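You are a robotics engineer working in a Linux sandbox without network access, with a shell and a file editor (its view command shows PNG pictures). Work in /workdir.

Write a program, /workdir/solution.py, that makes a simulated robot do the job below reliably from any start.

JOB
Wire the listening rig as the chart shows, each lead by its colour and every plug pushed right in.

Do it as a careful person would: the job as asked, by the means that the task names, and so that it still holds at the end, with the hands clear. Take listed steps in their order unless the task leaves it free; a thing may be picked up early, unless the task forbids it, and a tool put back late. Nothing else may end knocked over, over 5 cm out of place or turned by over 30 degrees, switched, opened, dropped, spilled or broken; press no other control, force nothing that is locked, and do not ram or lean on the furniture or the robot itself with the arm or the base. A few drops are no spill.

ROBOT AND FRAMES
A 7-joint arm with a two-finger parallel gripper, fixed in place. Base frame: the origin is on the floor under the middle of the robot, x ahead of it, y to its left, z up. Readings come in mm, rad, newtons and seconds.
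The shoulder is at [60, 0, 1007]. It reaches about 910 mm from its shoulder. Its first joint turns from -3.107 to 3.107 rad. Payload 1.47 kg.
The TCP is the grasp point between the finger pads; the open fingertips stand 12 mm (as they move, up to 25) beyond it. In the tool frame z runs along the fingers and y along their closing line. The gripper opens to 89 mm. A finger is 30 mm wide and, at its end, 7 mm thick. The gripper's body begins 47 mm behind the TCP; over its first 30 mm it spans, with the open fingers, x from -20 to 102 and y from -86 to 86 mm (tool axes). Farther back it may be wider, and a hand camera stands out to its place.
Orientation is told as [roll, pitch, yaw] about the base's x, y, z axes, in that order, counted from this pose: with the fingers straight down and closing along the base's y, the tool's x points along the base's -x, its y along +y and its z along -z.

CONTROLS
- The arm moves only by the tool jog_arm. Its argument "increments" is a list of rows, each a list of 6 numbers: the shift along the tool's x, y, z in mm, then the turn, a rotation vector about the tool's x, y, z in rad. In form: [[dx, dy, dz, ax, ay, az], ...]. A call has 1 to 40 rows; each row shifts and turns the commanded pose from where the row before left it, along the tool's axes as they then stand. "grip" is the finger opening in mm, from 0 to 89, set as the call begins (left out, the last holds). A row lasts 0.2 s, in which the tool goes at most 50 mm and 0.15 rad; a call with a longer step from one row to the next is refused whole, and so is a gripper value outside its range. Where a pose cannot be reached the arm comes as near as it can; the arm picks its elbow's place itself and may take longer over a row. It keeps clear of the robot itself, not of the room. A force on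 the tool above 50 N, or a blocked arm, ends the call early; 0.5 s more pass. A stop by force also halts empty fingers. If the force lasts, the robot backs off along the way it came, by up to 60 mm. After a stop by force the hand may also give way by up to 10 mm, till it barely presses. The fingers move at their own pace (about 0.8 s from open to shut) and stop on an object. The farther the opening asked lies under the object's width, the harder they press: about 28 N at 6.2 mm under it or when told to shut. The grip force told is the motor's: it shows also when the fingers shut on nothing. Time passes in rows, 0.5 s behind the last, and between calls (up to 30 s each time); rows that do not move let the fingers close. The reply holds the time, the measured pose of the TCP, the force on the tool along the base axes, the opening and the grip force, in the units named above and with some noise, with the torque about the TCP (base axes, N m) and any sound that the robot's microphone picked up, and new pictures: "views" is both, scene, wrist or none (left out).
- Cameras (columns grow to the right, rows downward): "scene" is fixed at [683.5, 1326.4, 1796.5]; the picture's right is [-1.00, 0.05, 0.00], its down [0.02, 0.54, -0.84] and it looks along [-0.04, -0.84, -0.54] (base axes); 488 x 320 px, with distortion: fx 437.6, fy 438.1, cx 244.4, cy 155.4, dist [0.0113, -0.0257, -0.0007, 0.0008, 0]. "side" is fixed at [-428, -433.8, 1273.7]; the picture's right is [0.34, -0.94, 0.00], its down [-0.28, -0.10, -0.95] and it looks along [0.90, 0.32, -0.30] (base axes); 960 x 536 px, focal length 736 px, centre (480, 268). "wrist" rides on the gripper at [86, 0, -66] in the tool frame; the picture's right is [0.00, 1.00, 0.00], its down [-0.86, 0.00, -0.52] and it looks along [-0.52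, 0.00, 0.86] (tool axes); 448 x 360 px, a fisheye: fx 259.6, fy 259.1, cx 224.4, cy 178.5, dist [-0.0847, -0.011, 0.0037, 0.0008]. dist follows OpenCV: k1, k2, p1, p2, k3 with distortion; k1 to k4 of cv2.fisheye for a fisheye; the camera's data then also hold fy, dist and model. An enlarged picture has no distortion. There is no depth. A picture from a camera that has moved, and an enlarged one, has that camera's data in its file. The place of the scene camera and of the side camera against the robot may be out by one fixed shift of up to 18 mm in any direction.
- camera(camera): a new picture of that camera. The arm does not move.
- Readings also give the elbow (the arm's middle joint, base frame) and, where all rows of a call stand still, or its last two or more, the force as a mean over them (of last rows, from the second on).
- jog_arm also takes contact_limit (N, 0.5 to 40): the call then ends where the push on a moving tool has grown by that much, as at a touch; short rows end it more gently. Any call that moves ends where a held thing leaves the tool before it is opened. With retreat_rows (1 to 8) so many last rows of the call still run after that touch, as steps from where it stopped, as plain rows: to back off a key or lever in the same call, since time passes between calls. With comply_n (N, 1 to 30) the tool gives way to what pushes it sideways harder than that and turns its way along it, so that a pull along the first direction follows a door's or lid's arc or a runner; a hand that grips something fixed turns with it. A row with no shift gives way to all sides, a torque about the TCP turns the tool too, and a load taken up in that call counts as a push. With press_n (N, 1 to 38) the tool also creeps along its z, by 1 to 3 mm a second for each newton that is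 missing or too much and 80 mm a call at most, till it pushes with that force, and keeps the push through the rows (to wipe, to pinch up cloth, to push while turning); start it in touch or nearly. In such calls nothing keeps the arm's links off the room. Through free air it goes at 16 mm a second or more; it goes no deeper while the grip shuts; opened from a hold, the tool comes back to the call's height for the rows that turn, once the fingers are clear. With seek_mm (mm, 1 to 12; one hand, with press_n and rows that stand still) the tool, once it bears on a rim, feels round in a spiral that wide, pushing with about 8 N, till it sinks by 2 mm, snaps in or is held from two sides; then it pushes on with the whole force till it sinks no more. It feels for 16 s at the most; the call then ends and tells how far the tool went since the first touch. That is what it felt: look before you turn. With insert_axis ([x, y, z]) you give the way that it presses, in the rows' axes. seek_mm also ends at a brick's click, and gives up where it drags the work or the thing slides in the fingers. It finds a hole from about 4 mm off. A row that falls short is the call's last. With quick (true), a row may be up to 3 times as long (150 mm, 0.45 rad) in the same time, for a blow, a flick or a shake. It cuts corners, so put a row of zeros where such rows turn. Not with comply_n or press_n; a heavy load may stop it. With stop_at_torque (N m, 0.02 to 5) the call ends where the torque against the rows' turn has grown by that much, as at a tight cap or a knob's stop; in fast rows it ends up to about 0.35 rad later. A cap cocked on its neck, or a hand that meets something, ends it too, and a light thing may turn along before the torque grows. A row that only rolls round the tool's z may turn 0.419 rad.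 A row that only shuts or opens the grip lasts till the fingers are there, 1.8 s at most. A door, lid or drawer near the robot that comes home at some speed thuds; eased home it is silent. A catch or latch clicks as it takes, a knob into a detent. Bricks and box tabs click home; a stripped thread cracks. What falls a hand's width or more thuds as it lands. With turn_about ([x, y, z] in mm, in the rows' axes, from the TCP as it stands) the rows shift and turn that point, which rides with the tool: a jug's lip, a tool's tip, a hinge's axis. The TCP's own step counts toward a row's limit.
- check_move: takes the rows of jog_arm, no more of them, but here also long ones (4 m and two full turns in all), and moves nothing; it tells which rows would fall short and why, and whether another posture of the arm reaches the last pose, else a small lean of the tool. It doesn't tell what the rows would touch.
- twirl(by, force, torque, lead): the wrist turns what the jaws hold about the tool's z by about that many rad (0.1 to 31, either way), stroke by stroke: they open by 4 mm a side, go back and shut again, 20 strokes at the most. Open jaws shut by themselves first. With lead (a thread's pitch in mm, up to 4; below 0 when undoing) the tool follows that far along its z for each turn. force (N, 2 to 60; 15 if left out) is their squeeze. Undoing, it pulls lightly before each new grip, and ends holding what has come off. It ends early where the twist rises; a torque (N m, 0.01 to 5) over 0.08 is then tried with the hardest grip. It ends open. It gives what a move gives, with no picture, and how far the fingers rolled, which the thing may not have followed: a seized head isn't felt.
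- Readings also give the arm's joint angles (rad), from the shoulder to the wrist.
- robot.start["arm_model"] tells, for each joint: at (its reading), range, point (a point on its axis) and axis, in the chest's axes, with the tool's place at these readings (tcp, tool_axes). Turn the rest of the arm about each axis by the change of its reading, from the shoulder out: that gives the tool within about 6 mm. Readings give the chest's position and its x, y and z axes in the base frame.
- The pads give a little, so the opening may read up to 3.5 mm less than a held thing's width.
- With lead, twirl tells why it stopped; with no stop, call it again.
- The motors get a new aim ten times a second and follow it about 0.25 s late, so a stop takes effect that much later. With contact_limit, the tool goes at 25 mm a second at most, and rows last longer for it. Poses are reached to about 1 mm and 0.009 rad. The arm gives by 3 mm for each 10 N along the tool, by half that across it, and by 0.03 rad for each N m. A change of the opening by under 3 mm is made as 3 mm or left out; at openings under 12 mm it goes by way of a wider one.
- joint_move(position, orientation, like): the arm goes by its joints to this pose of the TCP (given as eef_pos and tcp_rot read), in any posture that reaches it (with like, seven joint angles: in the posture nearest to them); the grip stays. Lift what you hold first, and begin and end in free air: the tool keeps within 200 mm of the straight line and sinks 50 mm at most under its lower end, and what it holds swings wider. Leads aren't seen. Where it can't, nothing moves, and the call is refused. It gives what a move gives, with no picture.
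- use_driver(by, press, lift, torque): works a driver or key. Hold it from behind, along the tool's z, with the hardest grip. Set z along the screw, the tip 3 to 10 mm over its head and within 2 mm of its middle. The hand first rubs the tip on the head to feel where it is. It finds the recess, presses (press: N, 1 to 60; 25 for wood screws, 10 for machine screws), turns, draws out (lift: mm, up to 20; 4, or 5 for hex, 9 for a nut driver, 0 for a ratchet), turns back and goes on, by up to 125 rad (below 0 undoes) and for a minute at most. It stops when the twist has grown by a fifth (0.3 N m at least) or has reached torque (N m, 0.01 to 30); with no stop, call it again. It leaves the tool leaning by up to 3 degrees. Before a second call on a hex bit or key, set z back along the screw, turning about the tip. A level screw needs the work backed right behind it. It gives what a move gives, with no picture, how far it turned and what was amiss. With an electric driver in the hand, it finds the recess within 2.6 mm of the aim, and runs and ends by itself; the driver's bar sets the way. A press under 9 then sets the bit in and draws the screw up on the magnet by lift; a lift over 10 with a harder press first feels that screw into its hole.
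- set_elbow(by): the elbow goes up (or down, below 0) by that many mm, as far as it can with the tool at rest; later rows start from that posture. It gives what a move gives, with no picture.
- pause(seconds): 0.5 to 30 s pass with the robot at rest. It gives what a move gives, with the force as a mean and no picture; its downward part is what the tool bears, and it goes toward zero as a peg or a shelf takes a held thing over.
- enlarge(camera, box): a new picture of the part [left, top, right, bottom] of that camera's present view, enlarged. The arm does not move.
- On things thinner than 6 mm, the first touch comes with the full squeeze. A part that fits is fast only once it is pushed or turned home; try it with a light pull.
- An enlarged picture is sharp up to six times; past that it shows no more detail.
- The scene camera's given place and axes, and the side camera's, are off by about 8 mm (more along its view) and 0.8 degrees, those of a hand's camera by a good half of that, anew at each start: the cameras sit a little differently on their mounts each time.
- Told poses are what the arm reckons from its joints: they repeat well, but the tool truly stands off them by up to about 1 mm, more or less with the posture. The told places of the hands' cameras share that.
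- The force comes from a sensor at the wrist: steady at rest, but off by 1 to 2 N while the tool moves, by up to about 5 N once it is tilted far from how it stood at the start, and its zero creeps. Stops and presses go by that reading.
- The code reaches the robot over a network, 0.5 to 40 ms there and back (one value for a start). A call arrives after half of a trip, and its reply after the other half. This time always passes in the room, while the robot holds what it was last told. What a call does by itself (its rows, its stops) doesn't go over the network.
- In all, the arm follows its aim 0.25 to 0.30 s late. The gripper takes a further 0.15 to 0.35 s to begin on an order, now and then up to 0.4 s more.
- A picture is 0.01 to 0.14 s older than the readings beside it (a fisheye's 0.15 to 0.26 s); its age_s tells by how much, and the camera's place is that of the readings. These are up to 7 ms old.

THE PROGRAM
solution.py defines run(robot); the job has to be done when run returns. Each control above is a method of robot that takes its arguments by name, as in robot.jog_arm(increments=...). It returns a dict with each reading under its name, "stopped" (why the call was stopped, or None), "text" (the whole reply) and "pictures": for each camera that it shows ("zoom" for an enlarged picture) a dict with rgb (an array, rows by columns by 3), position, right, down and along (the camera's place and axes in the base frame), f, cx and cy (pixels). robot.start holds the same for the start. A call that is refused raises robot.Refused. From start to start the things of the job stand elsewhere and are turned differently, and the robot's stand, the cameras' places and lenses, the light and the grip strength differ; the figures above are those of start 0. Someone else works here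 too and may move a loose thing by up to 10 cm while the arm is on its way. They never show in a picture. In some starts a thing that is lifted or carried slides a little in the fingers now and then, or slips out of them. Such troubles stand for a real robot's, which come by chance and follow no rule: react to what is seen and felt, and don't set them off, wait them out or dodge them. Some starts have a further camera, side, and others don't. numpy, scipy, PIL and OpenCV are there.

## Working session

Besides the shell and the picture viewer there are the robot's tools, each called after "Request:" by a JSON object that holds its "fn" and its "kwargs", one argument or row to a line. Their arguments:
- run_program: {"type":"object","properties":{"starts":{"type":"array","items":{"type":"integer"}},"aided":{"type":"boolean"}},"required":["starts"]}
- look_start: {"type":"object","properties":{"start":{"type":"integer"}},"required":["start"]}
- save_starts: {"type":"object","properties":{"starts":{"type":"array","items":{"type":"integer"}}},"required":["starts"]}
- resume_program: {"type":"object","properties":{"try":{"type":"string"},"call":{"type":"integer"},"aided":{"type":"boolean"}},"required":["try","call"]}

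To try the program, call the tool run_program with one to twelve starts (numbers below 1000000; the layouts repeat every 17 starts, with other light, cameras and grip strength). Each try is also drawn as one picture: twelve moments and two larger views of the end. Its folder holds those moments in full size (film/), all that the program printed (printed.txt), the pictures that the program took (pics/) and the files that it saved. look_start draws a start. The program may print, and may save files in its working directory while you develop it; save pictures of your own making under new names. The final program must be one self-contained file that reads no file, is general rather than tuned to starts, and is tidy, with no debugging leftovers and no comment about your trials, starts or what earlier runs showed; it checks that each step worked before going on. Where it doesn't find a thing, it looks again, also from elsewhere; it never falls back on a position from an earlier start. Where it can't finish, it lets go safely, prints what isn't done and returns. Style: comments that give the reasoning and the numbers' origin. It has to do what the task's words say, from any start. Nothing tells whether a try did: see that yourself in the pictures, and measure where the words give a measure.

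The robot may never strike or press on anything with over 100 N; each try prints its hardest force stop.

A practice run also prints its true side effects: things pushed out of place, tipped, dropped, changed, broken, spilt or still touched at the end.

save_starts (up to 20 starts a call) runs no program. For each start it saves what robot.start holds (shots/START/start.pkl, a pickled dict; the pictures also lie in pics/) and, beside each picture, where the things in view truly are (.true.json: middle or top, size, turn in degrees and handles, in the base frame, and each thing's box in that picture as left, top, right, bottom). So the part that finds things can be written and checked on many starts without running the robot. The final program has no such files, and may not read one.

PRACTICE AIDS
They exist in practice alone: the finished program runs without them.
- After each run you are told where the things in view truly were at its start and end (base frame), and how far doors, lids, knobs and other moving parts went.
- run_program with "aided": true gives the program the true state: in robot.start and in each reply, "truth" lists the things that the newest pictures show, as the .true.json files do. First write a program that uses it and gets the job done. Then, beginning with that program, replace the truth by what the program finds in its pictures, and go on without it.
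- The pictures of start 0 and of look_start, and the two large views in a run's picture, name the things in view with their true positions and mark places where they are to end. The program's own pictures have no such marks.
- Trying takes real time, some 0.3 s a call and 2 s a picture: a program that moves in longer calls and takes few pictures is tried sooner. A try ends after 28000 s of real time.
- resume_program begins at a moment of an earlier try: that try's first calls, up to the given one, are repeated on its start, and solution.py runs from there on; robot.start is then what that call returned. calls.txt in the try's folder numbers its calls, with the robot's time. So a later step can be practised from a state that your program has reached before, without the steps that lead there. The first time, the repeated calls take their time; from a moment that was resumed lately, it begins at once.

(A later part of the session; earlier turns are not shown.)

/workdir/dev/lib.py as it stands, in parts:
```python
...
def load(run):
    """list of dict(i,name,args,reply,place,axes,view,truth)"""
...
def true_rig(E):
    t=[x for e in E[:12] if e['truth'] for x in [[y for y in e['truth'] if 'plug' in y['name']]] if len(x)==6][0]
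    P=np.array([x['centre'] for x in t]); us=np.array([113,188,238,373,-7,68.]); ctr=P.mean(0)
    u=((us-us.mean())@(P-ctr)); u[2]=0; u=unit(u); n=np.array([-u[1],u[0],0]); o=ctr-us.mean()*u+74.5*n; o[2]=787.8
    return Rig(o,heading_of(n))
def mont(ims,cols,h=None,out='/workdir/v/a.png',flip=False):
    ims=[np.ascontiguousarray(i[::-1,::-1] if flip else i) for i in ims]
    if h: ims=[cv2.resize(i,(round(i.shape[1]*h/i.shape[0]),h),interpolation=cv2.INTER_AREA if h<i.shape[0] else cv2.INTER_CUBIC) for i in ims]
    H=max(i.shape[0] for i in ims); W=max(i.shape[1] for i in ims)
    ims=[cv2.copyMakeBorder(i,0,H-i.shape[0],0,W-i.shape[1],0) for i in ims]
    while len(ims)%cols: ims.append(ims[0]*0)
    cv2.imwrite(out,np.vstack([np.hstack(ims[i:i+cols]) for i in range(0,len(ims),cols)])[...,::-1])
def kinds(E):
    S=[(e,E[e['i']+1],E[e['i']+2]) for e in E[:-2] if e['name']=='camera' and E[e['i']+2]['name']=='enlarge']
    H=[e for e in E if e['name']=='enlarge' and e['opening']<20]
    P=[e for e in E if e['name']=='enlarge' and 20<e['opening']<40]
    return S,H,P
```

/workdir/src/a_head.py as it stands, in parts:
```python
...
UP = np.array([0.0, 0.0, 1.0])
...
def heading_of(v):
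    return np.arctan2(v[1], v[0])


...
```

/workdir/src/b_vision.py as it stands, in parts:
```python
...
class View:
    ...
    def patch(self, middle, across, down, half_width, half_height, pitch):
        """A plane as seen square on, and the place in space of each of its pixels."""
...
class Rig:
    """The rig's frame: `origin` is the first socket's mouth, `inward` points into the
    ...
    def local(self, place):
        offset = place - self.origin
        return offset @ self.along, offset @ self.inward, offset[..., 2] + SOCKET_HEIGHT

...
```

```bash
cd /workdir && for s in 1 2 5; do echo "=== $s"; cut -c1-260 runs/013_start$s/out.txt; done
```

```text
=== 1
 survey [802.5   5.1 788.3] -45.2 7 set() {} y[ 67.4 -72.8  7.4]0.2,0.0 1.52 r[187.6 -72.3  7.4]0.2,0.0 1.49 y[ -6.2 -73.1  7.4]0.2,0.0 1.46 r[113.3 -73.3  7.4]0.2,0.0 1.44 b[237.8 -74.2  7.4]0.2,0.0 1.34 b[372.1 -73.7  7.4]0.2,0.0 1.32
mount True [-1.2 -2.1  0.3] {'red': (1, 2), 'blue': (3, 6), 'yellow': (4, 5)}
 survey [803.9   1.  789.4] -45.8 13 set() {} y[ 68.4 -72.4  7.4]0.8,0.0 1.54 y[ -5.8 -74.2  7.4]0.8,0.0 1.47 r[188.6 -72.2  7.4]0.8,0.0 1.46 r[114.4 -72.5  7.4]0.8,0.0 1.39 b[373.2 -71.7  7.4]0.8,0.0 1.36 b[238.8 -72.2  7.4]0.8,0.0 1.36
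yellow 5
 close y[ 70.1 -77.5  4.5]0.5,-0.4 0.00 1.0
  touch -1.7 [-0.2 -0.5  0.4]
  held [1.6 0.6 0.7] 0.2 0.7 1.0 14.8
  nut 1 [ 0.8 -0.3 -1. ] shift [ 1.9 38.7 -2.7]
  push -3:-0 -1:0 1:-0 5:0 7:1 9:0 11:2 13:3 16:3 17:4 19:7 20:9 21:9 22:9 24:9 25:9 27:9 28:9! 30:9 drift [ 0.9 -0.1] 18.1
 survey [802.8   2.1 789.8] -45.5 12 {5} {5: (-0.8, 0.8)} r[114.7 -72.2  7.4]5.5,0.0 1.44 r[187.4 -72.3  7.4]0.5,0.0 1.42 y[ 82.1 -124.6  7.4]75.5,0.0 1.38 b[372. -72.8  7.4]0.5,0.0 1.36 b[237.6 -74.  7.4]0.5,0.0 1.34
yellow 4
 close y[ 88.7 -126.4  8.6]73.9,-3.2 0.00 1.0
  touch 5.2 [-0.4 -0.6  1.2]
Setback with the yellow lead: the fingers hold no plug (opening 12.4 mm)
 survey [802.3   3.  789.9] -45.3 11 {5} {5: (-0.4, 0.9)} r[118.9 -66.3  7.4]0.3,0.0 1.50 r[187.5 -72.3  7.4]0.3,0.0 1.47 y[ 82.8 -120.8  7.4]75.3,0.0 1.42 b[237.7 -74.1  7.4]0.3,0.0 1.34 b[371.4 -72.7  7.4]0.3,0.0 1.34
yellow 4
 close y[ 84.2 -122.2  4.6]76.1,-0.5 0.00 1.0
  touch 4.0 [ 0.3 -0.5 -0.9]
Setback with the yellow lead: the fingers can't get down beside the plug
 survey [802.2   2.  789.2] -45.3 12 {5} {5: (0.4, 0.8)} r[188.2 -71.6  7.4]0.3,0.0 1.41 r[121.7 -64.9  7.4]0.3,0.0 1.40 y[ 84.2 -120.7  7.4]75.3,0.0 1.39 b[372.1 -73.5  7.4]0.3,0.0 1.34 b[237.7 -74.2  7.4]0.3,0.0 1.33
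yellow 4
 close y[ 84.5 -122.   5.9]75.8,-0.4 0.00 1.0
  touch -1.6 [ 0.  -0.1 -0.7]
  held [-0.2  0.5  0.2] 0.3 1.2 1.0 14.8
  nut 1 [ 0.3 -0.3 -0.9] shift [ 1.4 40.7 -2.1]
  push -4:-0 -1:0 1:0 4:1 6:0 9:0 11:2 14:3 15:3 18:3 19:6 20:8 21:9 22:10 23:9 25:9 26:9 27:9 29:9! 30:10 drift [-0.4 -0.6] 18.0
 survey [802.5   1.9 788.7] -45.2 12 {4, 5} {4: (-0.3, 0.8), 5: (0.1, 0.9)} r[131.8 -70.5  7.4]5.2,0.0 1.35 b[372.8 -74.3  7.4]0.2,0.0 1.34 b[237.8 -74.2  7.4]0.2,0.0 1.31 r[187.8 -72.5  7.4]10.2,0.0 1.27
red 2
 close r[189.3 -73.5  6.2]10.3,1.1 0.00 0.8
  touch -1.0 [ 0.1 -0.7  0.3]
  stop [ 166.  -105.    79.4] [-0.8 -3.  -2.6] stopped in row 6: the force on the tool changed by as much as was asked; the commanded pose now lies
Setback with the red lead: the plug's way is blocked
 survey [802.6   1.2 788.1] -45.3 11 {4, 5} {5: (0.1, 0.9), 4: (0.2, 0.9)} r[133.2 -73.3  7.4]5.3,0.0 1.55 b[373.5 -75.  7.4]0.3,0.0 1.34 b[238.5 -74.9  7.4]0.3,0.0 1.12 r[186.4 -74.  7.4]10.3,0.0 0.90
red 2
 close r[185.8 -75.  6.6]12.2,0.2 0.00 0.8
  touch -0.6 [-0.2 -0.7 -0.2]
  stop [ 166.  -106.    81.6] [-0.7 -3.8 -2.1] stopped in row 5: the force on the tool changed by as much as was asked; the commanded pose now lies
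Setback with the red lead: the plug's way is blocked
 survey [803.6   0.6 788.5] -45.5 10 {4, 5} {5: (-0.7, 0.8), 4: (-0.4, 0.8)} r[135.1 -75.6  7.4]0.5,0.0 1.34 b[372.7 -73.4  7.4]0.5,0.0 1.33 b[238.3 -73.2  7.4]0.5,0.0 1.04
red 2
 close r[136.2 -78.6  7.1]1.6,0.1 0.00 1.0
  touch -0.6 [ 0.1 -0.4 -0.2]
  held [0.4 0.5 0.2] 0.2 1.5 1.0 14.8
  nut 1 [ 0.4 -0.1 -0.5] shift [ 1.3 39.8 -1.8]
  push -3:0 -1:0 2:0 4:1 7:0 9:0 10:3 13:4 15:3 17:4 18:7 19:10 19:10 21:10 22:10 23:9 25:9 27:9 28:9! 29:10 drift [-0.9 -0.2] 18.0
 survey [802.7   3.1 790.5] -45.5 10 {2, 4, 5} {2: (-2.7, 0.8), 5: (-2.4, 0.8), 4: (-2.1, 0.8)} b[372.7 -73.6  7.4]0.5,0.0 1.34 r[190.9 -81.5  7.4]160.5,0.0 1.12 b[237.6 -72.6  7.4]0.5,0.0 0.98
red 1
 close r[190. -85.6  7. ]162.7,6.2 0.00 0.6
  touch 77.2 [ 0.6 -0.2 -0.8]
Setback with the red lead: the fingers can't get down beside the plug
 survey [802.9   2.  789.8] -45.5 11 {2, 4, 5} {2: (0.4, 0.8), 4: (1.1, 0.9), 5: (0.9, 0.8)} b[372.7 -73.5  7.4]0.5,0.0 1.29 r[190.9 -82.9  7.4]160.5,0.0 1.07 b[238.3 -73.3  7.4]0.5,0.0 1.03
blue 6
 close b[373.8 -77.1  6.8]0.3,-0.6 0.00 1.0
  touch -2.0 [ 0.1 -0.1  0. ]
  held [1.4 0.4 0.4] 0.2 0.4 1.0 14.8
  nut 1 [ 0.9 -0.4 -1.3] shift [ 1.8 38.1 -2.2]
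  push -4:0 -1:0 1:0 3:0 6:0 8:-0 10:2 12:3 15:4 17:5 18:8 18:10 19:12 21:11 22:11 23:11 25:11 27:11 28:11! 29:12 drift [-0.2  0.7] 17.7
 survey [803.1   2.1 789.1] -45.4 9 {2, 4, 5, 6} {2: (0.5, 0.9), 4: (1.4, 0.8), 5: (1.1, 0.9)} r[190.2 -83.7  7.4]160.4,0.0 1.06 b[236.9 -73.4  7.4]-4.6,0.0 0.95
blue 3
 close b[238. -75.7  5.5]-3.3,0.6 0.00 0.8
  touch -0.8 [ 0.3 -1.2  1.5]
Setback with the blue lead: the fingers hold no plug (opening 7.6 mm)
 survey [803.1   2.1 789.4] -45.4 8 {2, 4, 5, 6} {2: (-0.5, 0.8), 5: (0.2, 0.8), 4: (0.0, 0.8)} b[215.6 -46.6  7.4]0.4,0.0 1.38 r[202.2 -55.2  7.4]-24.6,0.0 0.98
blue 3
 close b[217.3 -51.8  7.7]1.6,-0.8 0.00 1.0
  touch 22.8 [-1.1 -0.1  3. ]
Setback with the blue lead: the fingers can't get down beside the plug
 survey [802.9   2.  789. ] -45.2 8 {2, 4, 5, 6} {2: (-0.0, 0.9), 4: (0.8, 0.8), 5: (0.9, 0.8)} b[215.8 -46.7  7.4]0.2,0.0 1.36 r[204.7 -55.5  7.4]-19.8,0.0 0.90
blue 3
 close b[217.1 -52.  8.3]1.7,-0.9 0.00 1.0
  touch 23.7 [ 0.5 -0.2  2.2]
Setback with the blue lead: the fingers can't get down beside the plug
 survey [803.2   2.2 788.8] -45.2 8 {2, 4, 5, 6} {2: (-0.1, 0.9), 4: (0.5, 0.8), 5: (0.6, 0.8)} b[215.8 -46.8  7.4]0.2,0.0 1.39 r[204. -56.2  7.4]-19.8,0.0 0.91
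red 1
 close r[200.8 -55.2  3.6]-19.8,-9.7 0.00 0.8
  touch 5.5 [0.5 0.1 0.3]
Setback with the red lead: the fingers can't get down beside the plug
 survey [803.2   1.7 788.6] -45.2 8 {2, 4, 5, 6} {2: (-0.0, 0.8), 5: (0.7, 0.9), 4: (0.5, 0.8)} b[215.9 -46.8  7.4]5.2,0.0 1.34 r[204.7 -55.5  7.4]-19.8,0.0 0.88
red 1
 close r[200.8 -55.4  4.3]-19.6,-8.9 0.00 0.8
  touch 5.9 [0.4 0.  0.7]
Setback with the red lead: the fingers can't get down beside the plug
 survey [803.7   1.  788.4] -45.3 8 {2, 4, 5, 6} {2: (-0.2, 0.9), 4: (0.5, 0.8), 5: (0.7, 0.8)} b[215.8 -46.8  7.4]5.3,0.0 1.37 r[204.6 -56.9  7.4]-19.7,0.0 0.91
red 1
 close r[200.2 -57.4  4.7]-19.4,-9.0 0.00 0.8
  touch 5.2 [0.  0.1 0.4]
Setback with the red lead: the fingers can't get down beside the plug
 survey [803.5   1.5 788.6] -45.2 8 {2, 4, 5, 6} {2: (-0.3, 0.9), 4: (0.2, 0.8), 5: (0.2, 0.8)} b[215.9 -48.2  7.4]5.2,0.0 1.34
Setback with the red lead: no loose red plug is to be seen
 survey [803.6   1.3 788.6] -45.4 7 {2, 4, 5, 6} {2: (-0.5, 0.9), 5: (0.5, 0.9), 4: (0.5, 0.9)} b[215.7 -46.7  7.4]5.4,0.0 1.31 r[204.5 -56.8  7.4]-19.6,0.0 0.89
blue 3
 close b[217.5 -52.5  8.2]3.0,-0.9 0.00 1.0
  touch 24.1 [ 0.7 -0.6  2.2]
Setback with the blue lead: the fingers can't get down beside the plug
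 survey [802.4   2.6 789.3] -45.3 8 {2, 4, 5, 6} {2: (-1.0, 0.8), 5: (-0.2, 0.8), 4: (-0.3, 0.8)} b[215.8 -46.8  7.4]5.3,0.0 1.34 r[204.6 -55.5  7.4]-19.7,0.0 0.90
blue 3
 close b[218.3 -51.4  7.9]2.9,-0.9 0.00 1.0
  touch 23.2 [-0.1 -0.7  2.1]
Setback with the blue lead: the fingers can't get down beside the plug
 survey [803.    2.4 789.2] -45.2 8 {2, 4, 5, 6} {2: (-0.1, 0.8), 5: (0.5, 0.8), 4: (0.3, 0.8)} b[215.9 -46.8  7.4]5.2,0.0 1.36 r[204.7 -55.5  7.4]-19.8,0.0 0.93
blue 3
 close b[218.1 -53.3  8.2]2.9,-1.2 0.00 1.0
  touch 23.0 [-0.5 -1.   2.6]
Setback with the blue lead: the fingers can't get down beside the plug
 survey [803.    2.2 788.8] -45.2 8 {2, 4, 5, 6} {2: (0.2, 0.8), 5: (0.9, 0.9), 4: (0.9, 0.9)} b[215.8 -46.8  7.4]5.2,0.0 1.35 r[204.6 -55.5  7.4]-19.8,0.0 0.88
blue 3
 close b[218. -52.2  8.4]2.8,-1.0 0.00 1.0
  touch 23.8 [ 0.1 -0.4  2.1]
Setback with the blue lead: the fingers can't get down beside the plug
 survey [802.3   2.5 788.6] -45.0 7 {2, 4, 5, 6} {2: (0.3, 0.8), 4: (0.3, 0.8), 5: (0.7, 0.8)} b[215.4 -47.7  7.4]5.0,0.0 1.36 r[204.2 -57.7  7.4]-20.0,0.0 0.91
Home: {2, 4, 5, 6}
=== 2
 survey [ 639.4 -342.1  793.8] -89.5 7 set() {} r[187.3 -73.1  7.4]-0.5,0.0 1.63 y[ -6.7 -73.3  7.4]-0.5,0.0 1.59 y[ 67.3 -73.  7.4]-0.5,0.0 1.57 r[114.3 -72.4  7.4]-0.5,0.0 1.57 b[238.3 -72.6  7.4]-0.5,0.0 1.52 b[372.3 -73.8  7.4]-0.5,0.0 1.50
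mount True [-5.4  1.9  6.8] {'red': (1, 2), 'blue': (3, 6), 'yellow': (4, 5)}
 survey [ 641.3 -349.7  787.3] -89.6 14 set() {} r[114.2 -72.6  7.4]-0.4,0.0 1.57 y[ 67.2 -72.3  7.4]-0.4,0.0 1.56 y[ -6.8 -73.8  7.4]-0.4,0.0 1.53 b[239.3 -72.4  7.4]-0.4,0.0 1.51 r[187.3 -72.1  7.4]-0.4,0.0 1.49 b[372.2 -73.3  7.4]-0.4,0.0 1.45
yellow 5
 close y[ 67.6 -75.5  7.4]0.0,-0.7 0.00 1.0
  touch 0.4 [-0.2  0.3  0.6]
  held [ 1.1  0.6 -0.6] 0.2 0.1 1.0 14.8
  nut 1 [-0.4  0.1  0.4] shift [-0.6 39.1  0.5]
  push -3:-0 -1:0 2:0 4:0 7:1 9:1 11:3 13:3 16:3 17:5 18:7 19:10 21:10 23:10 24:10 25:10 27:10 29:10! 29:11 drift [-0.1  1. ] 17.8
 survey [ 641.4 -348.6  787.8] -89.5 11 {5} {5: (-0.5, 1.0)} r[187.3 -73.1  7.4]-0.5,0.0 1.67 r[115. -71.6  7.4]4.5,0.0 1.66 b[372.3 -73.6  7.4]-0.5,0.0 1.56 b[238.3 -72.5  7.4]-0.5,0.0 1.52 y[ 80.4 -124.3  7.4]74.5,0.0 1.41
yellow 4
 close y[ 87.9 -125.5  10.3]73.0,-3.8 0.00 0.9
  touch 4.6 [-0.8  1.1  3.2]
  held [ 0.9  0.6 -0.5] 0.3 -1.7 0.9 15.5
  nut 1 [-0.2  0.1  0.3] shift [ 0.2 39.   3. ]
  push -4:0 -2:0 1:0 3:0 6:2 6:6 6:10 7:11 11:9 11:10 14:8 15:9 15:11 16:11 17:13 17:16 17:16 17:19 17:17 22:14 23:13 25:13 26:13 27:13! 27:16 drift [-0.9  4.1] 18.8
 survey [ 641.  -348.6  787. ] -89.4 11 {4, 5} {5: (0.7, 1.0), 4: (0.5, 1.0)} r[126.7 -78.7  7.4]9.4,0.0 1.66 b[372.4 -74.1  7.4]-0.6,0.0 1.57 b[238.4 -72.7  7.4]-0.6,0.0 1.51 r[186.5 -71.6  7.4]14.4,0.0 1.37
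red 2
 close r[188.1 -73.7  8.9]13.9,-0.2 0.00 0.8
  touch 0.6 [-0.3  0.1  0.3]
  stop [ 169.7 -106.    80.2] [-2.5 -1.9 -2.6] stopped in row 5: the force on the tool changed by as much as was asked; the commanded pose now lies
Setback with the red lead: the plug's way is blocked
 survey [ 641.3 -348.8  786.5] -89.3 12 {4, 5} {4: (0.8, 1.0), 5: (0.4, 1.0)} r[128.7 -81.6  7.4]9.3,0.0 1.57 b[373.5 -74.5  7.4]-0.7,0.0 1.48 b[238.5 -73.8  7.4]-0.7,0.0 1.43 r[185.6 -73.6  7.4]14.3,0.0 1.34
red 2
 close r[185.7 -76.3  8.9]15.6,-0.5 0.00 0.8
  touch 1.3 [-0.1  0.2  0.1]
  stop [ 198.5 -115.3   78.7] [-0.3 -3.1 -2.6] stopped in row 5: the force on the tool changed by as much as was asked; the commanded pose now lies
Setback with the red lead: the plug's way is blocked
 survey [ 641.4 -349.3  787.1] -89.5 12 {4, 5} {5: (-0.8, 1.0), 4: (-0.4, 1.0)} r[182.4 -75.6  7.4]14.5,0.0 1.60 r[129.6 -81.8  7.4]9.5,0.0 1.52 b[373.3 -73.7  7.4]-0.5,0.0 1.48 b[239.3 -72.6  7.4]-0.5,0.0 1.47
red 2
 close r[182.3 -77.8  7.8]16.5,-0.3 0.00 0.7
  touch 4.2 [-0.5 -1.4  3.7]
  stop [ 162.5 -106.9   80. ] [-2.7 -1.9 -1.1] stopped in row 5: the force on the tool changed by as much as was asked; the commanded pose now lies
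Setback with the red lead: the plug's way is blocked
 survey [ 641.3 -348.8  787.3] -89.5 11 {4, 5} {5: (-0.0, 1.0), 4: (0.3, 1.0)} r[130.6 -83.8  7.4]9.5,0.0 1.64 b[373.3 -73.8  7.4]-0.5,0.0 1.46 r[176.2 -75.9  7.4]19.5,0.0 1.31 b[239.3 -73.6  7.4]-0.5,0.0 1.27
red 2
 close r[176.8 -77.  8.4]20.7,-0.5 0.00 0.8
  touch 3.9 [-1.1 -1.3  3.4]
  stop [ 173.4 -106.2   79.6] [-1.8 -1.6 -1.4] stopped in row 4: the force on the tool changed by as much as was asked; the commanded pose now lies
Setback with the red lead: the plug's way is blocked
 survey [ 641.1 -348.9  786.9] -89.4 11 {4, 5} {4: (0.8, 1.0), 5: (0.4, 1.0)} r[130.6 -85.8  7.4]9.4,0.0 1.55 b[373.4 -74.  7.4]-0.6,0.0 1.48 r[175.2 -77.9  7.4]19.4,0.0 1.34 b[239.4 -72.7  7.4]-0.6,0.0 1.21
blue 6
 close b[372.4 -77.6  9.6]-0.2,-0.7 0.00 1.0
  touch 0.8 [ 0.  -0.1  1. ]
  held [1.5 0.5 0.8] 0.1 0.3 1.0 14.8
  nut 1 [-0.6  0.2  0.6] shift [ 1.6 38.3 -0.4]
  push -4:-0 -1:-0 -0:3 4:1 7:1 9:2 11:4 13:3 15:3 17:7 18:9 18:10 19:12 22:8 24:9 25:11 27:9! 28:9 drift [1.1 0.9] 17.8
 survey [ 641.2 -349.1  787.2] -89.5 10 {4, 5, 6} {6: (0.6, 0.7), 4: (-0.2, 1.0), 5: (-0.5, 1.0)} r[130.6 -84.9  7.4]9.5,0.0 1.55 r[175.1 -77.9  7.4]19.5,0.0 1.47 b[238.6 -71.6  7.4]-5.5,0.0 1.18
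blue 3
 close b[235.8 -74.9  7.9]-3.7,0.0 0.00 1.0
  touch 7.1 [-0.4 -1.2  2.2]
Setback with the blue lead: the fingers can't get down beside the plug
 survey [ 641.4 -349.5  787.2] -89.6 11 {4, 5, 6} {6: (1.0, 0.8), 5: (-0.3, 1.0), 4: (0.4, 1.0)} r[175.1 -77.9  7.4]19.6,0.0 1.56 r[130.6 -84.9  7.4]9.6,0.0 1.53 b[234.3 -71.4  7.4]-0.4,0.0 1.26
blue 3
 close b[232.8 -72.2  7.6]-0.8,0.6 0.00 0.8
  touch 1.3 [-0.3 -0.4  2.6]
  stop [ 234.6 -105.1   40.5] [-1.8 -3.   1.5] stopped in row 3: the force on the tool changed by as much as was asked; the commanded pose now lies
Setback with the blue lead: the plug's way is blocked
 survey [ 655.1 -335.7  786.8] 258.7 9 {4, 5, 6} {4: (0.5, 0.9), 6: (0.9, 0.8), 5: (0.4, 1.0)} r[127.5 -95.1  7.4]6.3,0.0 1.44 b[217.8 -74.  7.4]11.3,0.0 1.28
blue 3
 close b[217. -78.9  6.6]11.0,-8.1 0.00 0.7
  touch 1.4 [-1.3 -0.6  2.4]
  stop [ 224.7 -112.8   36.9] [-0.3 -0.1  0.7] stopped in row 3: the force on the tool changed by as much as was asked; the commanded pose now lies
Setback with the blue lead: the plug's way is blocked
 survey [ 655.9 -336.   786.8] 259.0 9 {4, 5, 6} {4: (0.5, 1.0), 5: (0.5, 1.0)} r[127.7 -95.8  7.4]6.0,0.0 1.55 b[213.6 -58.7  7.4]16.0,0.0 1.43 r[175.4 -83.7  7.4]21.0,0.0 1.29
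red 2
 close r[178.1 -87.  8.9]19.6,-0.8 0.00 0.8
  touch 1.0 [0.1 0.3 0.9]
  stop [ 176.3 -115.2   80.8] [-3.2 -2.2 -1.2] stopped in row 4: the force on the tool changed by as much as was asked; the commanded pose now lies
Setback with the red lead: the plug's way is blocked
 survey [ 655.6 -337.   787.2] 258.7 11 {4, 5, 6} {5: (0.0, 1.0), 4: (0.6, 1.0)} r[126.4 -96.2  7.4]11.3,0.0 1.62 r[173.5 -85.  7.4]21.3,0.0 1.47 b[210.8 -40.7  7.4]16.3,0.0 1.32
red 2
 close r[176.6 -88.8  8. ]20.8,-0.5 0.00 0.8
  touch 5.8 [-1.  -1.6  2.7]
  stop [ 167.8 -114.4   80.1] [-2.2 -1.2 -0.2] stopped in row 4: the force on the tool changed by as much as was asked; the commanded pose now lies
Setback with the red lead: the plug's way is blocked
 survey [ 655.6 -336.1  786.5] 259.1 10 {4, 5, 6} {5: (1.3, 1.0), 4: (1.3, 1.0)} r[126.6 -96.9  7.4]10.9,0.0 1.56 b[209.5 -32.1  7.4]15.9,0.0 1.33 r[173.2 -88.2  7.4]20.9,0.0 1.22
red 2
 close r[173.3 -89.5  8.6]24.0,-0.2 0.00 0.8
  touch 1.3 [0.  0.4 1.3]
  stop [ 194.6 -127.2   80.4] [-1.4 -2.5 -1.6] stopped in row 5: the force on the tool changed by as much as was asked; the commanded pose now lies
Setback with the red lead: the plug's way is blocked
 survey [ 655.8 -336.6  786.9] 258.8 10 {4, 5, 6} {4: (0.4, 1.0), 5: (0.0, 1.0)} r[128.7 -97.7  7.4]11.2,0.0 1.60 r[168.4 -86.3  7.4]26.2,0.0 1.55 b[210.4 -27.6  7.4]16.2,0.0 1.22
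red 2
 close r[169.6 -89.3  8.2]27.3,-0.5 0.00 0.7
  touch 4.0 [-1.7 -1.8  3.5]
  stop [ 188.2 -114.6   40.5] [-1.5 -3.7  2.4] stopped in row 3: the force on the tool changed by as much as was asked; the commanded pose now lies
Setback with the red lead: the plug's way is blocked
 survey [ 655.9 -335.9  787.3] 258.9 9 {4, 5, 6} {5: (0.2, 1.0), 4: (0.3, 1.0)} r[127.5 -98.  7.4]16.1,0.0 1.66 r[166.7 -89.1  7.4]31.1,0.0 1.55 b[216.1 -28.5  7.4]11.1,0.0 1.28
blue 3
 close b[215.5 -35.1  9.3]10.2,-9.2 0.00 1.0
  touch 28.1 [-0.6  0.4  3.2]
Setback with the blue lead: the fingers can't get down beside the plug
 survey [ 656.3 -335.1  788.1] 258.9 9 {4, 5, 6} {4: (-0.3, 1.0), 5: (-0.4, 1.0)} r[127.3 -97.  7.4]16.1,0.0 1.63 r[165.7 -89.3  7.4]31.1,0.0 1.63 b[219.7 -57.4  7.4]-168.9,0.0 1.28
blue 3
 close b[219.8 -57.4  7.4]-169.0,-0.0 0.00 0.0
Setback with the blue lead: the plug is not where it seemed to be
 survey [ 656.2 -334.7  788.2] 258.9 8 {4, 5, 6} {5: (0.3, 1.0), 4: (0.7, 1.0)} r[127.3 -97.  7.4]16.1,0.0 1.65 r[165.5 -88.3  7.4]31.1,0.0 1.54 b[214.8 -26.8  7.4]11.1,0.0 1.30
blue 3
 close b[214.7 -35.2  8.9]9.7,-9.9 0.00 1.0
  touch 28.9 [-0.3  0.2  2.2]
Setback with the blue lead: the fingers can't get down beside the plug
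 survey [ 656.2 -335.4  788. ] 258.8 9 {4, 5, 6} {5: (0.7, 1.0), 4: (1.2, 1.0)} r[127.3 -97.1  7.4]16.2,0.0 1.66 r[166.7 -89.1  7.4]31.2,0.0 1.60 b[216.1 -27.5  7.4]6.2,0.0 1.25
blue 3
 close b[215.6 -31.5  6.7]9.8,-8.6 0.00 1.0
  touch 30.8 [-0.5  0.3  2. ]
Setback with the blue lead: the fingers can't get down beside the plug
 survey [ 655.4 -335.8  787. ] 258.9 9 {4, 5, 6} {5: (1.5, 1.0), 4: (1.6, 1.0)} r[127.5 -98.  7.4]16.1,0.0 1.64 r[166.9 -90.1  7.4]31.1,0.0 1.57 b[215.9 -27.6  7.4]11.1,0.0 1.26
Home: {4, 5, 6}
=== 5
 survey [747.5 113.9 793.7] -46.4 7 set() {} y[ -7.7 -73.2  7.4]1.4,0.0 1.45 r[187.5 -72.8  7.4]1.4,0.0 1.42 r[113.3 -72.4  7.4]1.4,0.0 1.41 y[ 66.6 -72.2  7.4]1.4,0.0 1.40 b[238.5 -73.  7.4]1.4,0.0 1.33 b[372.1 -71.8  7.4]1.4,0.0 1.29
mount True [-4.3  0.1  7. ] {'red': (1, 2), 'blue': (3, 6), 'yellow': (4, 5)}
 survey [750.9 111.3 785.6] -46.3 14 set() {} y[ -8.4 -72.4  7.4]1.3,0.0 1.41 y[ 66.6 -72.1  7.4]1.3,0.0 1.41 r[188.3 -72.1  7.4]1.3,0.0 1.35 r[113.3 -72.4  7.4]1.3,0.0 1.34 b[372.9 -74.1  7.4]1.3,0.0 1.34 b[238.5 -74.4  7.4]1.3,0.0 1.26
yellow 5
 close y[ 70.3 -72.  8.4]0.0,-0.1 0.00 1.0
  touch 3.3 [-0.4  0.2  0.2]
  held [ 1.  -0.1  0.1] 0.4 0.0 1.0 14.9
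  nut 1 [1.4 0.7 2.8] shift [ 2.5 39.8  3.5]
  push -3:-0 -1:0 1:0 4:0 5:5 9:0 12:0 14:2 15:4 17:6 19:6 20:9 22:9 22:9 23:11 23:13 25:10 27:11 30:9 32:9 33:9! 33:11 drift [0.3 1.3] 17.1
 survey [751.6 112.  787.7] -46.5 12 {5} {5: (-2.0, 0.9)} r[114.6 -71.2  7.4]6.5,0.0 1.50 r[188.1 -72.  7.4]1.5,0.0 1.42 y[ 81.7 -125.6  7.4]76.5,0.0 1.37 b[372.8 -72.  7.4]1.5,0.0 1.32 b[238.4 -72.8  7.4]1.5,0.0 1.25
yellow 4
 close y[ 86. -122.4  6.2]74.6,-0.6 0.00 0.9
  touch 6.5 [-0.1  0.   0. ]
Setback with the yellow lead: the fingers can't get down beside the plug
 survey [751.3 111.3 786.1] -46.3 11 {5} {5: (1.8, 1.0)} r[189. -72.7  7.4]1.3,0.0 1.46 r[119. -69.5  7.4]6.3,0.0 1.36 y[ 85.8 -122.3  7.4]76.3,0.0 1.34 b[372.9 -72.7  7.4]1.3,0.0 1.31 b[238.5 -74.4  7.4]1.3,0.0 1.30
yellow 4
 close y[ 89.8 -119.7  8.6]75.9,-1.6 0.00 1.0
  touch 8.9 [0.  0.1 0.2]
Setback with the yellow lead: the fingers can't get down beside the plug
 survey [750.4 112.3 786.1] -46.1 11 {5} {5: (-0.3, 0.9)} r[189.1 -72.8  7.4]1.1,0.0 1.40 r[126.8 -66.9  7.4]1.1,0.0 1.37 b[373. -73.5  7.4]1.1,0.0 1.34 b[238. -74.  7.4]1.1,0.0 1.30 y[ 86.5 -121.3  7.4]76.1,0.0 1.30
yellow 4
 close y[ 88.3 -119.5  7.8]76.4,-0.6 0.00 1.0
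  touch 2.3 [ 0.1 -0.2  0.2]
  held [-0.3  0.3 -0. ] 0.1 0.6 1.0 15.1
  nut 1 [1.6 0.6 2.4] shift [ 2.5 41.5  2. ]
  push -4:0 -2:0 1:0 3:0 6:1 9:0 11:0 13:2 14:6 16:5 19:5 20:7 21:10 21:11 22:12 22:14 23:16 24:16 26:15 26:15 28:15 30:15 31:15 32:15! 33:18 drift [1.1 0.1] 17.6
 survey [750.1 112.  785.7] -46.0 11 {4, 5} {5: (0.0, 0.9), 4: (-0.4, 0.9)} b[373.8 -73.1  7.4]1.0,0.0 1.34 r[133.9 -68.1  7.4]1.0,0.0 1.32 b[238.7 -73.4  7.4]1.0,0.0 1.26 r[186.5 -70.3  7.4]11.0,0.0 1.25
red 2
 close r[189.7 -69.7  8.2]10.3,0.7 0.00 0.8
  touch 2.8 [-0.1  0.1 -0.1]
  stop [ 170.8 -105.    80.4] [-0.8 -3.  -2.7] stopped in row 5: the force on the tool changed by as much as was asked; the commanded pose now lies
Setback with the red lead: the plug's way is blocked
 survey [751.2 112.4 787.5] -46.4 12 {4, 5} {5: (-2.1, 0.9), 4: (-1.9, 0.9)} b[372.9 -72.6  7.4]1.4,0.0 1.36 r[133.9 -71.3  7.4]6.4,0.0 1.30 b[238.5 -73.  7.4]1.4,0.0 1.16 r[186.3 -71.6  7.4]11.4,0.0 1.16
red 2
 close r[189.4 -71.  7.5]11.7,-0.6 0.00 0.7
  touch 1.0 [-0.2  0.1  0.2]
  stop [ 200.7 -110.9   76.9] [ 1.6 -2.7 -3.5] stopped in row 5: the force on the tool changed by as much as was asked; the commanded pose now lies
Setback with the red lead: the plug's way is blocked
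 survey [750.9 112.3 787.1] -46.3 12 {4, 5} {5: (0.4, 1.0), 4: (0.4, 1.0)} r[182.2 -73.1  7.4]11.3,0.0 1.38 b[372.2 -72.3  7.4]1.3,0.0 1.31 r[136.7 -71.1  7.4]1.3,0.0 1.31 b[238.5 -71.7  7.4]1.3,0.0 1.11
red 2
 close r[185. -71.3  7.5]13.4,-0.4 0.00 1.0
  touch 11.4 [-0.1 -0.5  1.5]
Setback with the red lead: the fingers can't get down beside the plug
 survey [751.3 111.  786.3] -46.4 13 {4, 5} {5: (0.8, 1.0), 4: (0.8, 0.8)} r[136.6 -72.6  7.4]1.4,0.0 1.36 b[373.6 -71.9  7.4]1.4,0.0 1.32 r[182.1 -73.1  7.4]11.4,0.0 1.11 b[238.5 -71.6  7.4]1.4,0.0 1.06
red 2
 close r[184.1 -72.2  8.7]13.9,-0.3 0.00 0.8
  touch 9.8 [ 0.6 -1.3  2.7]
Setback with the red lead: the fingers can't get down beside the plug
 survey [751.2 112.1 787.4] -46.3 13 {4, 5} {5: (-1.0, 0.9), 4: (-1.0, 0.9)} r[135.9 -71.9  7.4]1.3,0.0 1.37 b[372.9 -72.7  7.4]1.3,0.0 1.36 r[177.9 -67.9  7.4]16.3,0.0 1.23 b[ 238.4 -100.9  7.4]-178.7,0.0 1.09
blue 6
 close b[376.1 -73.2  8.6]0.1,-0.7 0.00 1.0
  touch 0.4 [-0.3  1.1  1.1]
  held [1.5 0.2 0.1] 0.4 -0.1 0.9 14.9
  nut 1 [2.8 0.2 0.9] shift [ 2.2 38.8  0.2]
  push -3:0 -1:-0 2:0 4:0 6:1 9:0 12:0 14:3 16:4 19:3 20:6 21:8 22:11 23:12 23:17 26:10 27:13 29:10 31:10 33:10! 33:11 drift [-0.8 -0.5] 17.6
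 survey [750.1 112.8 787.2] -46.1 10 {4, 5, 6} {4: (0.5, 1.0), 5: (0.7, 0.9)} r[136. -71.7  7.4]1.1,0.0 1.44 r[178.1 -70.7  7.4]16.1,0.0 1.23 b[237. -70.5  7.4]-3.9,0.0 1.12
blue 3
 close b[239.8 -73.8  8.7]-4.2,2.7 0.00 0.8
  touch 0.9 [ 0.6 -0.3  2.2]
  stop [ 239.1 -103.2   37.6] [ 1.4 -2.3  1.2] stopped in row 3: the force on the tool changed by as much as was asked; the commanded pose now lies
Setback with the blue lead: the plug's way is blocked
 survey [750.5 112.8 787.1] -46.1 10 {4, 5, 6} {4: (0.4, 0.9), 5: (0.7, 0.9)} r[136.1 -73.1  7.4]1.1,0.0 1.34 r[178.8 -70.  7.4]16.1,0.0 1.25 b[234.2 -70.5  7.4]-3.9,0.0 1.20
blue 3
 close b[237.1 -74.4 11.3]0.2,8.5 0.00 0.8
  touch 0.6 [0.2 0.  1.6]
  stop [ 238.6 -106.1   35.5] [ 1.3 -3.1  1.9] stopped in row 3: the force on the tool changed by as much as was asked; the commanded pose now lies
Setback with the blue lead: the plug's way is blocked
 survey [751.2 111.3 786.6] -46.3 10 {4, 5, 6} {5: (1.2, 0.9), 4: (0.9, 1.0)} r[136. -71.8  7.4]1.3,0.0 1.38 b[229.3 -69.8  7.4]1.3,0.0 1.26 r[178. -67.9  7.4]16.3,0.0 1.24
blue 3
 close b[231.4 -69.5  7.8]2.2,-0.6 0.00 1.0
  touch 5.5 [ 0.  -0.3  2.1]
  held [-1.5  0.  -2.4] -0.1 -0.4 0.9 15.1
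  nut 1 [1.7 0.4 1.6] shift [ 1.4 42.3  4.4]
  push -3:0 -1:-0 2:0 4:0 6:0 9:0 11:2 12:4 13:7 15:7 18:6 19:8 20:10 21:11 21:13 22:14 25:11 26:11 29:11 30:11 31:11! 32:12 drift [0.3 2. ] 17.5
 survey [750.5 111.4 785.2] -46.0 9 {3, 4, 5, 6} {5: (2.3, 1.0), 4: (1.8, 1.0)} r[136.2 -73.1  7.4]1.0,0.0 1.42 r[178.9 -70.  7.4]16.0,0.0 1.25
red 2
 close r[180.4 -69.8  9.9]15.7,-0.7 0.00 0.9
  touch 12.3 [ 0.8 -0.2  2.5]
Setback with the red lead: the fingers can't get down beside the plug
 survey [752.6 109.2 784.5] -46.3 9 {3, 4, 5, 6} {5: (1.4, 0.9), 4: (1.3, 0.8)} r[137.4 -73.2  7.4]1.3,0.0 1.44 r[176.6 -69.3  7.4]16.3,0.0 1.36
red 2
 close r[178.2 -69.9  9.5]18.6,-0.1 0.00 0.8
  touch 14.0 [ 0.4 -0.1  2.8]
Setback with the red lead: the fingers can't get down beside the plug
 survey [751.2 111.7 786.6] -46.1 8 {3, 4, 5, 6} {5: (-1.6, 0.8), 4: (-2.0, 0.8)} r[136.8 -72.4  7.4]1.1,0.0 1.39 r[173.8 -66.5  7.4]16.1,0.0 1.39
red 2
 close r[177.3 -65.1  7. ]18.8,0.3 0.00 0.9
  touch 12.8 [-0.1  0.1  2.4]
Setback with the red lead: the fingers can't get down beside the plug
 survey [751.7 110.3 785.5] -46.2 8 {3, 4, 5, 6} {5: (1.8, 0.9), 4: (1.5, 0.9)} r[169.6 -65.6  7.4]21.2,0.0 1.43 r[136.7 -72.5  7.4]1.2,0.0 1.39
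red 2
 close r[173.7 -64.4  9. ]20.2,0.0 0.00 0.9
  touch 15.8 [ 0.7 -0.7  2.5]
Setback with the red lead: the fingers can't get down beside the plug
 survey [751.3 111.5 786.3] -46.1 8 {3, 4, 5, 6} {5: (-0.3, 0.9), 4: (-0.6, 0.8)} r[166.9 -64.2  7.4]21.1,0.0 1.50 r[136.8 -72.4  7.4]1.1,0.0 1.42
Home: {3, 4, 5, 6}
```

```bash
cd /workdir && cat > dev/v1.py <<'EOF'
exec(open('/workdir/dev/lib.py').read())
# usage: v1.py run k k k run k k  -> rectified board views at surveys
ims=[]; E=None
for a in sys.argv[1:]:
    if '_' in a: E=load(a); S,H,P=kinds(E); 
    else:
        w=S[int(a)][0]
        pl=w['place']; ax=w['axes']; h=heading_of(ax[:,1])-np.pi/2
        rig=Rig([0,0,0],h); c=pl+80*rig.inward; c[2]=758
        im,_=w['view'].patch(c,rig.along,-rig.inward,235,165,0.9)
        ims.append(im)
mont(ims,3,flip=False)
EOF
python3 dev/v1.py 013_start5 1 2 5 010_start3 2 3 5
```

```text
(no output)
```

View /workdir/v/a.png

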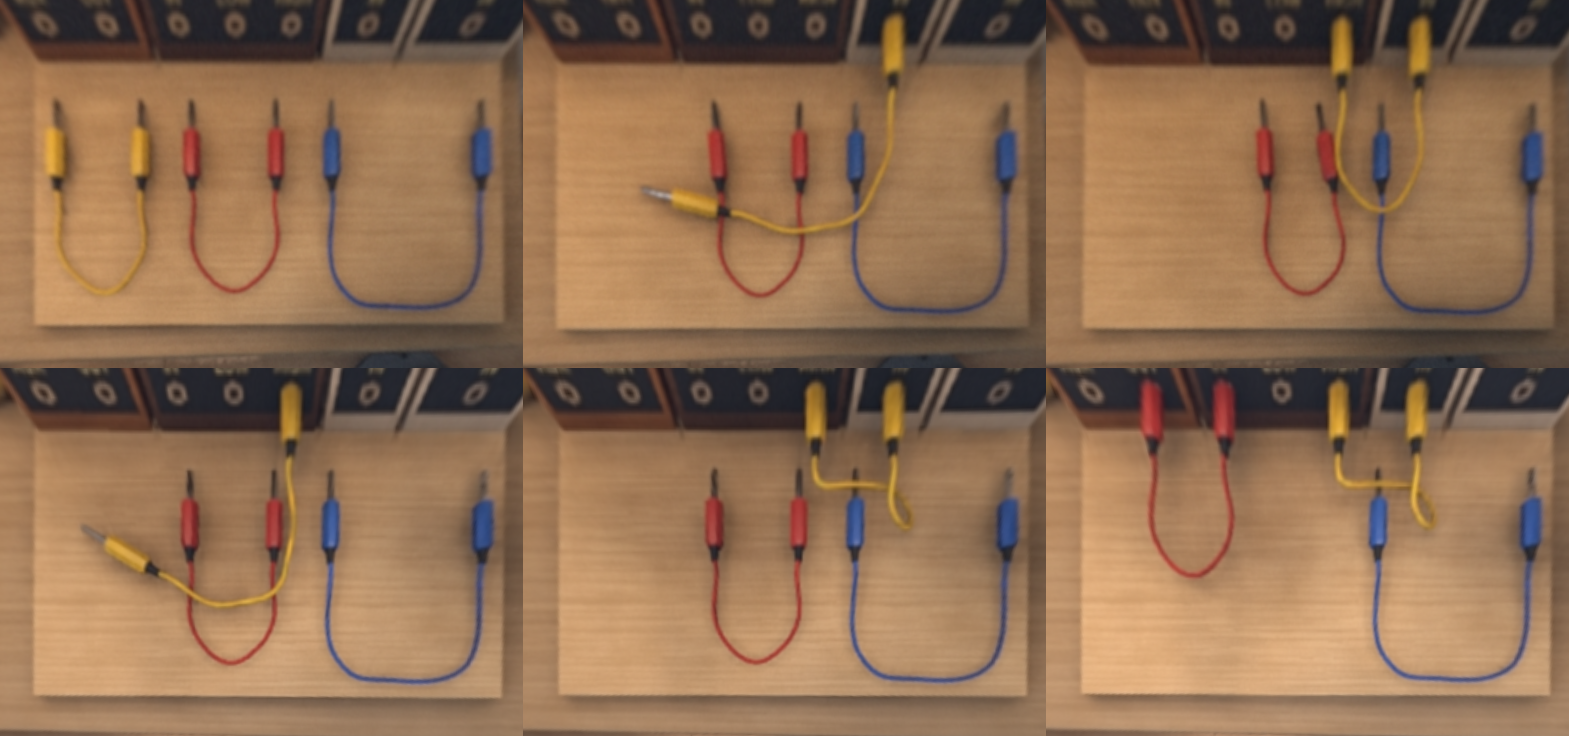

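```bash
cd /workdir && cat > dev/t10.py <<'EOF'
exec(open('/workdir/dev/lib.py').read())
for run in sys.argv[1:]:
    E=load(run); rig=true_rig(E); last=None
    print('==',run)
    for e in E:
        r=e['reply']
        if 'contact_force' in r and np.linalg.norm(r['contact_force'])>22 or (r.get('stopped') and 'changed by as much' not in str(r.get('stopped'))):
            print(e['i'],e['name'],{k:v for k,v in e['args'].items() if k!='increments'},np.round(rig.local(e['place'])),r['contact_force'],r['grip_width'],str(r['stopped'])[:120])
        if e['truth']:
            for t in e['truth']:
                if 'woofer' in t['name'] or 'crossover' in t['name']:
                    key=t['name']; c=np.array(t['centre']); last=last or {}
                    if key in last and np.linalg.norm(last[key][1]-c)>5: print('moved',key,last[key][0],e['i'],np.round(c-last[key][1]))
                    last[key]=(e['i'],c)
EOF
python3 dev/t10.py 013_start2 013_start6 013_start7; grep -n "survey" runs/013_start6/out.txt | cut -c1-50 | head -30
```

```text
== 013_start2
228 jog_arm {'grip': 0} [232. -95.  32.] [-1.2, -0.6, 1.7] 15.5 stopped in row 5: the force on the tool passed its limit at 50 N (the readings are from after the stop); the commanded p
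== 013_start6
== 013_start7
73 jog_arm {'press_n': 6, 'seek_mm': 5, 'insert_axis': [-0.944569744363237, 6.590110147473143e-17, 0.3283108253371627]} [203. -47.  64.] [1.2, -0.5, 0.0] 12.1 stopped in row 3: it sank and bears again, or is held from two sides; the commanded pose is now the measured one
75 jog_arm {'contact_limit': 8} [202. -45.  79.] [-0.1, -0.5, 0.1] 0.0 stopped in row 3: the held thing left the tool; the commanded pose is now the measured one
1: survey [711.2  44.6 785.6] -44.4 8 set() {} r[1
3: survey [710.8  48.7 787.8] -44.9 14 set() {} r[
10: survey [710.2  49.2 788.4] -44.7 12 {5} {5: (0
15: survey [710.5  49.5 788.5] -44.7 12 {5} {5: (0
22: survey [709.9  49.6 788. ] -44.5 12 {4, 5} {5:
28: survey [710.2  49.5 788.1] -44.6 10 {4, 5} {5:
34: survey [710.3  49.  787.4] -44.6 11 {4, 5} {4:
40: survey [710.   49.1 787. ] -44.4 10 {4, 5} {5:
45: survey [710.6  49.  787.8] -44.6 12 {4, 5} {5:
52: survey [711.4  49.4 788.3] -44.7 10 {4, 5, 6} 
58: survey [710.5  49.2 788.7] -44.9 10 {4, 5, 6} 
64: survey [711.4  48.6 787.9] -45.0 11 {4, 5, 6} 
70: survey [682.6 101.4 786.9] -54.1 7 {4, 5, 6} {
75: survey [682.  101.7 787.8] -53.8 13 {4, 5, 6} 
80: survey [681.7 101.1 787.5] -53.9 12 {4, 5, 6} 
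85: survey [682.5 100.1 787.3] -54.1 12 {4, 5, 6} 
90: survey [682.1 102.2 787.5] -53.6 13 {4, 5, 6} 
95: survey [682.3 102.1 788.5] -53.9 12 {4, 5, 6} 
100: survey [681.5 101.9 787.8] -53.8 12 {4, 5, 6}
104: survey [682.2 101.1 788.3] -54.0 12 {4, 5, 6}
109: survey [681.5 101.4 787.5] -53.8 12 {4, 5, 6}
```

```bash
cd /workdir && cat > dev/t11.py <<'EOF'
exec(open('/workdir/dev/lib.py').read())
E=load(sys.argv[1]); rig=true_rig(E)
for e in E[int(sys.argv[2]):int(sys.argv[3])]:
    r=e['reply']
    if 'contact_force' in r: print(e['i'],e['name'],{k:v for k,v in e['args'].items() if k not in('increments','insert_axis','like','position','orientation','box')},len(e['args'].get('increments',[])),np.round(rig.local(e['place']),1),np.round(np.array(r['contact_force'])@np.array([rig.along,rig.inward,UP]).T,1),r['grip_width'],r.get('grip_force'),str(r['stopped'] or '')[:70], [l for l in r['text'].split('\n') if 'heard' in l])
    else: print(e['i'],e['name'])
EOF
python3 dev/t11.py 013_start2 222 238; sed -n 64,70p runs/013_start6/out.txt | cut -c1-200; python3 - <<'EOF'
exec(open('/workdir/dev/lib.py').read())
E=load('013_start6'); S,H,P=kinds(E); print([s[0]['i'] for s in S])
print(E[S[3][0]['i']]['truth'][:3])
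EOF
```

```text
222 jog_arm {'grip': 26.0} 7 [232.7 -95.4  81. ] [0.2 0.1 0.7] 26.5 0.0  []
223 enlarge
224 jog_arm {} 2 [231.9 -96.2  72.5] [-0.2 -0.3  0.5] 26.5 0.1  []
225 jog_arm {'contact_limit': 4} 8 [231.9 -95.7  34.4] [ 0.5 -0.   2.4] 26.5 0.8  []
226 jog_arm {'contact_limit': 3} 11 [231.2 -95.7  29.5] [0.3 0.4 2.6] 26.5 0.8 stopped in row 9: the force on the tool changed by as much as was aske []
227 jog_arm {} 1 [232.1 -96.9  30.1] [0.4 0.2 1.9] 26.5 0.4  []
228 jog_arm {'grip': 0} 5 [232.1 -95.2  32.4] [1.2 0.6 1.7] 15.5 28.5 stopped in row 5: the force on the tool passed its limit at 50 N (the  []
229 jog_arm {'contact_limit': 8} 3 [ 233.9 -104.6   39.9] [1.8 3.  1.5] 15.5 27.5 stopped in row 3: the force on the tool changed by as much as was aske []
230 jog_arm {'contact_limit': 8} 5 [ 237.6 -102.2   80.1] [ 0.9  2.7 -2.7] 15.5 27.6 stopped in row 5: the force on the tool changed by as much as was aske []
231 jog_arm {'contact_limit': 8} 1 [230.6 -96.2  80.2] [ 0.9  0.2 -1.5] 16.0 27.9  []
232 jog_arm {'contact_limit': 3} 10 [230.4 -95.   32.5] [0.5 0.1 1.8] 15.5 27.8 stopped in row 10: the force on the tool changed by as much as was ask []
233 jog_arm {'grip': 26.0} 5 [230.6 -96.5  32.3] [-0.7 -0.8  0.5] 26.0 0.0  []
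234 jog_arm {} 5 [ 230.5 -108.2   72.3] [ 0.2  0.5 -0.3] 26.0 0.1  []
235 jog_arm {'grip': 89.0} 7 [ 174.3 -191.4  249.2] [-0.5 -0.3  0.1] 88.3 0.0  []
236 camera
237 enlarge
 survey [711.4  48.6 787.9] -45.0 11 {4, 5, 6} {6: (1.5, 0.8), 5: (1.0, 1.0), 4: (1.0, 1.0)} r[135.4 -75.2  7.4]-0.0,0.0 1.61 r[175.4 -71.5  7.4]15.0,0.0 1.47 b[233.7 -70.3  7.4]-0.0,0.0 1.17
blue 3
 close b[232.1 -74.1  7.6]0.2,-0.3 0.00 0.7
  touch -0.3 [-0.4 -0.1  0.5]
  stop [ 232.7 -117.7   75.3] [ 2.7 -3.8 -3.5] stopped in row 5: the force on the tool changed by as much as was asked; the commanded pose now lies
Setback with the blue lead: the plug's way is blocked
 survey [682.6 101.4 786.9] -54.1 7 {4, 5, 6} {4: (1.2, 0.9), 6: (1.0, 0.8), 5: (1.1, 1.0)} r[130.1 -72.  7.4]4.1,0.0 1.57 b[210.6 -59.7  7.4]9.1,0.0 1.29 r[180.1 -69.7  7.4]14.1,0.0 1.12
[4, 11, 51, 64, 103, 122, 141, 160, 171, 211, 230, 248, 266, 277, 288, 299, 310, 321, 332, 340, 351]
[{'name': 'red lead', 'centre': [484.0, 60.0, 758.0], 'corners': [[448.0, 65.0, 756.0], [492.0, 1.0, 762.0], [545.0, 47.0, 761.0], [478.0, 96.0, 756.0]], 'top_z': 762.0}, {'name': 'red plug', 'centre': [575.0, 14.0, 761.0], 'size': [15.0, 15.0, 70.0], 'yaw': -137.0, 'tilt': 90, 'foot_top_z': [754.0, 769.0]}, {'name': 'red plug', 'centre': [525.0, -30.0, 762.0], 'size': [15.0, 15.0, 70.0], 'yaw': -134.0, 'tilt': 90, 'foot_top_z': [754.0, 770.0]}]
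```

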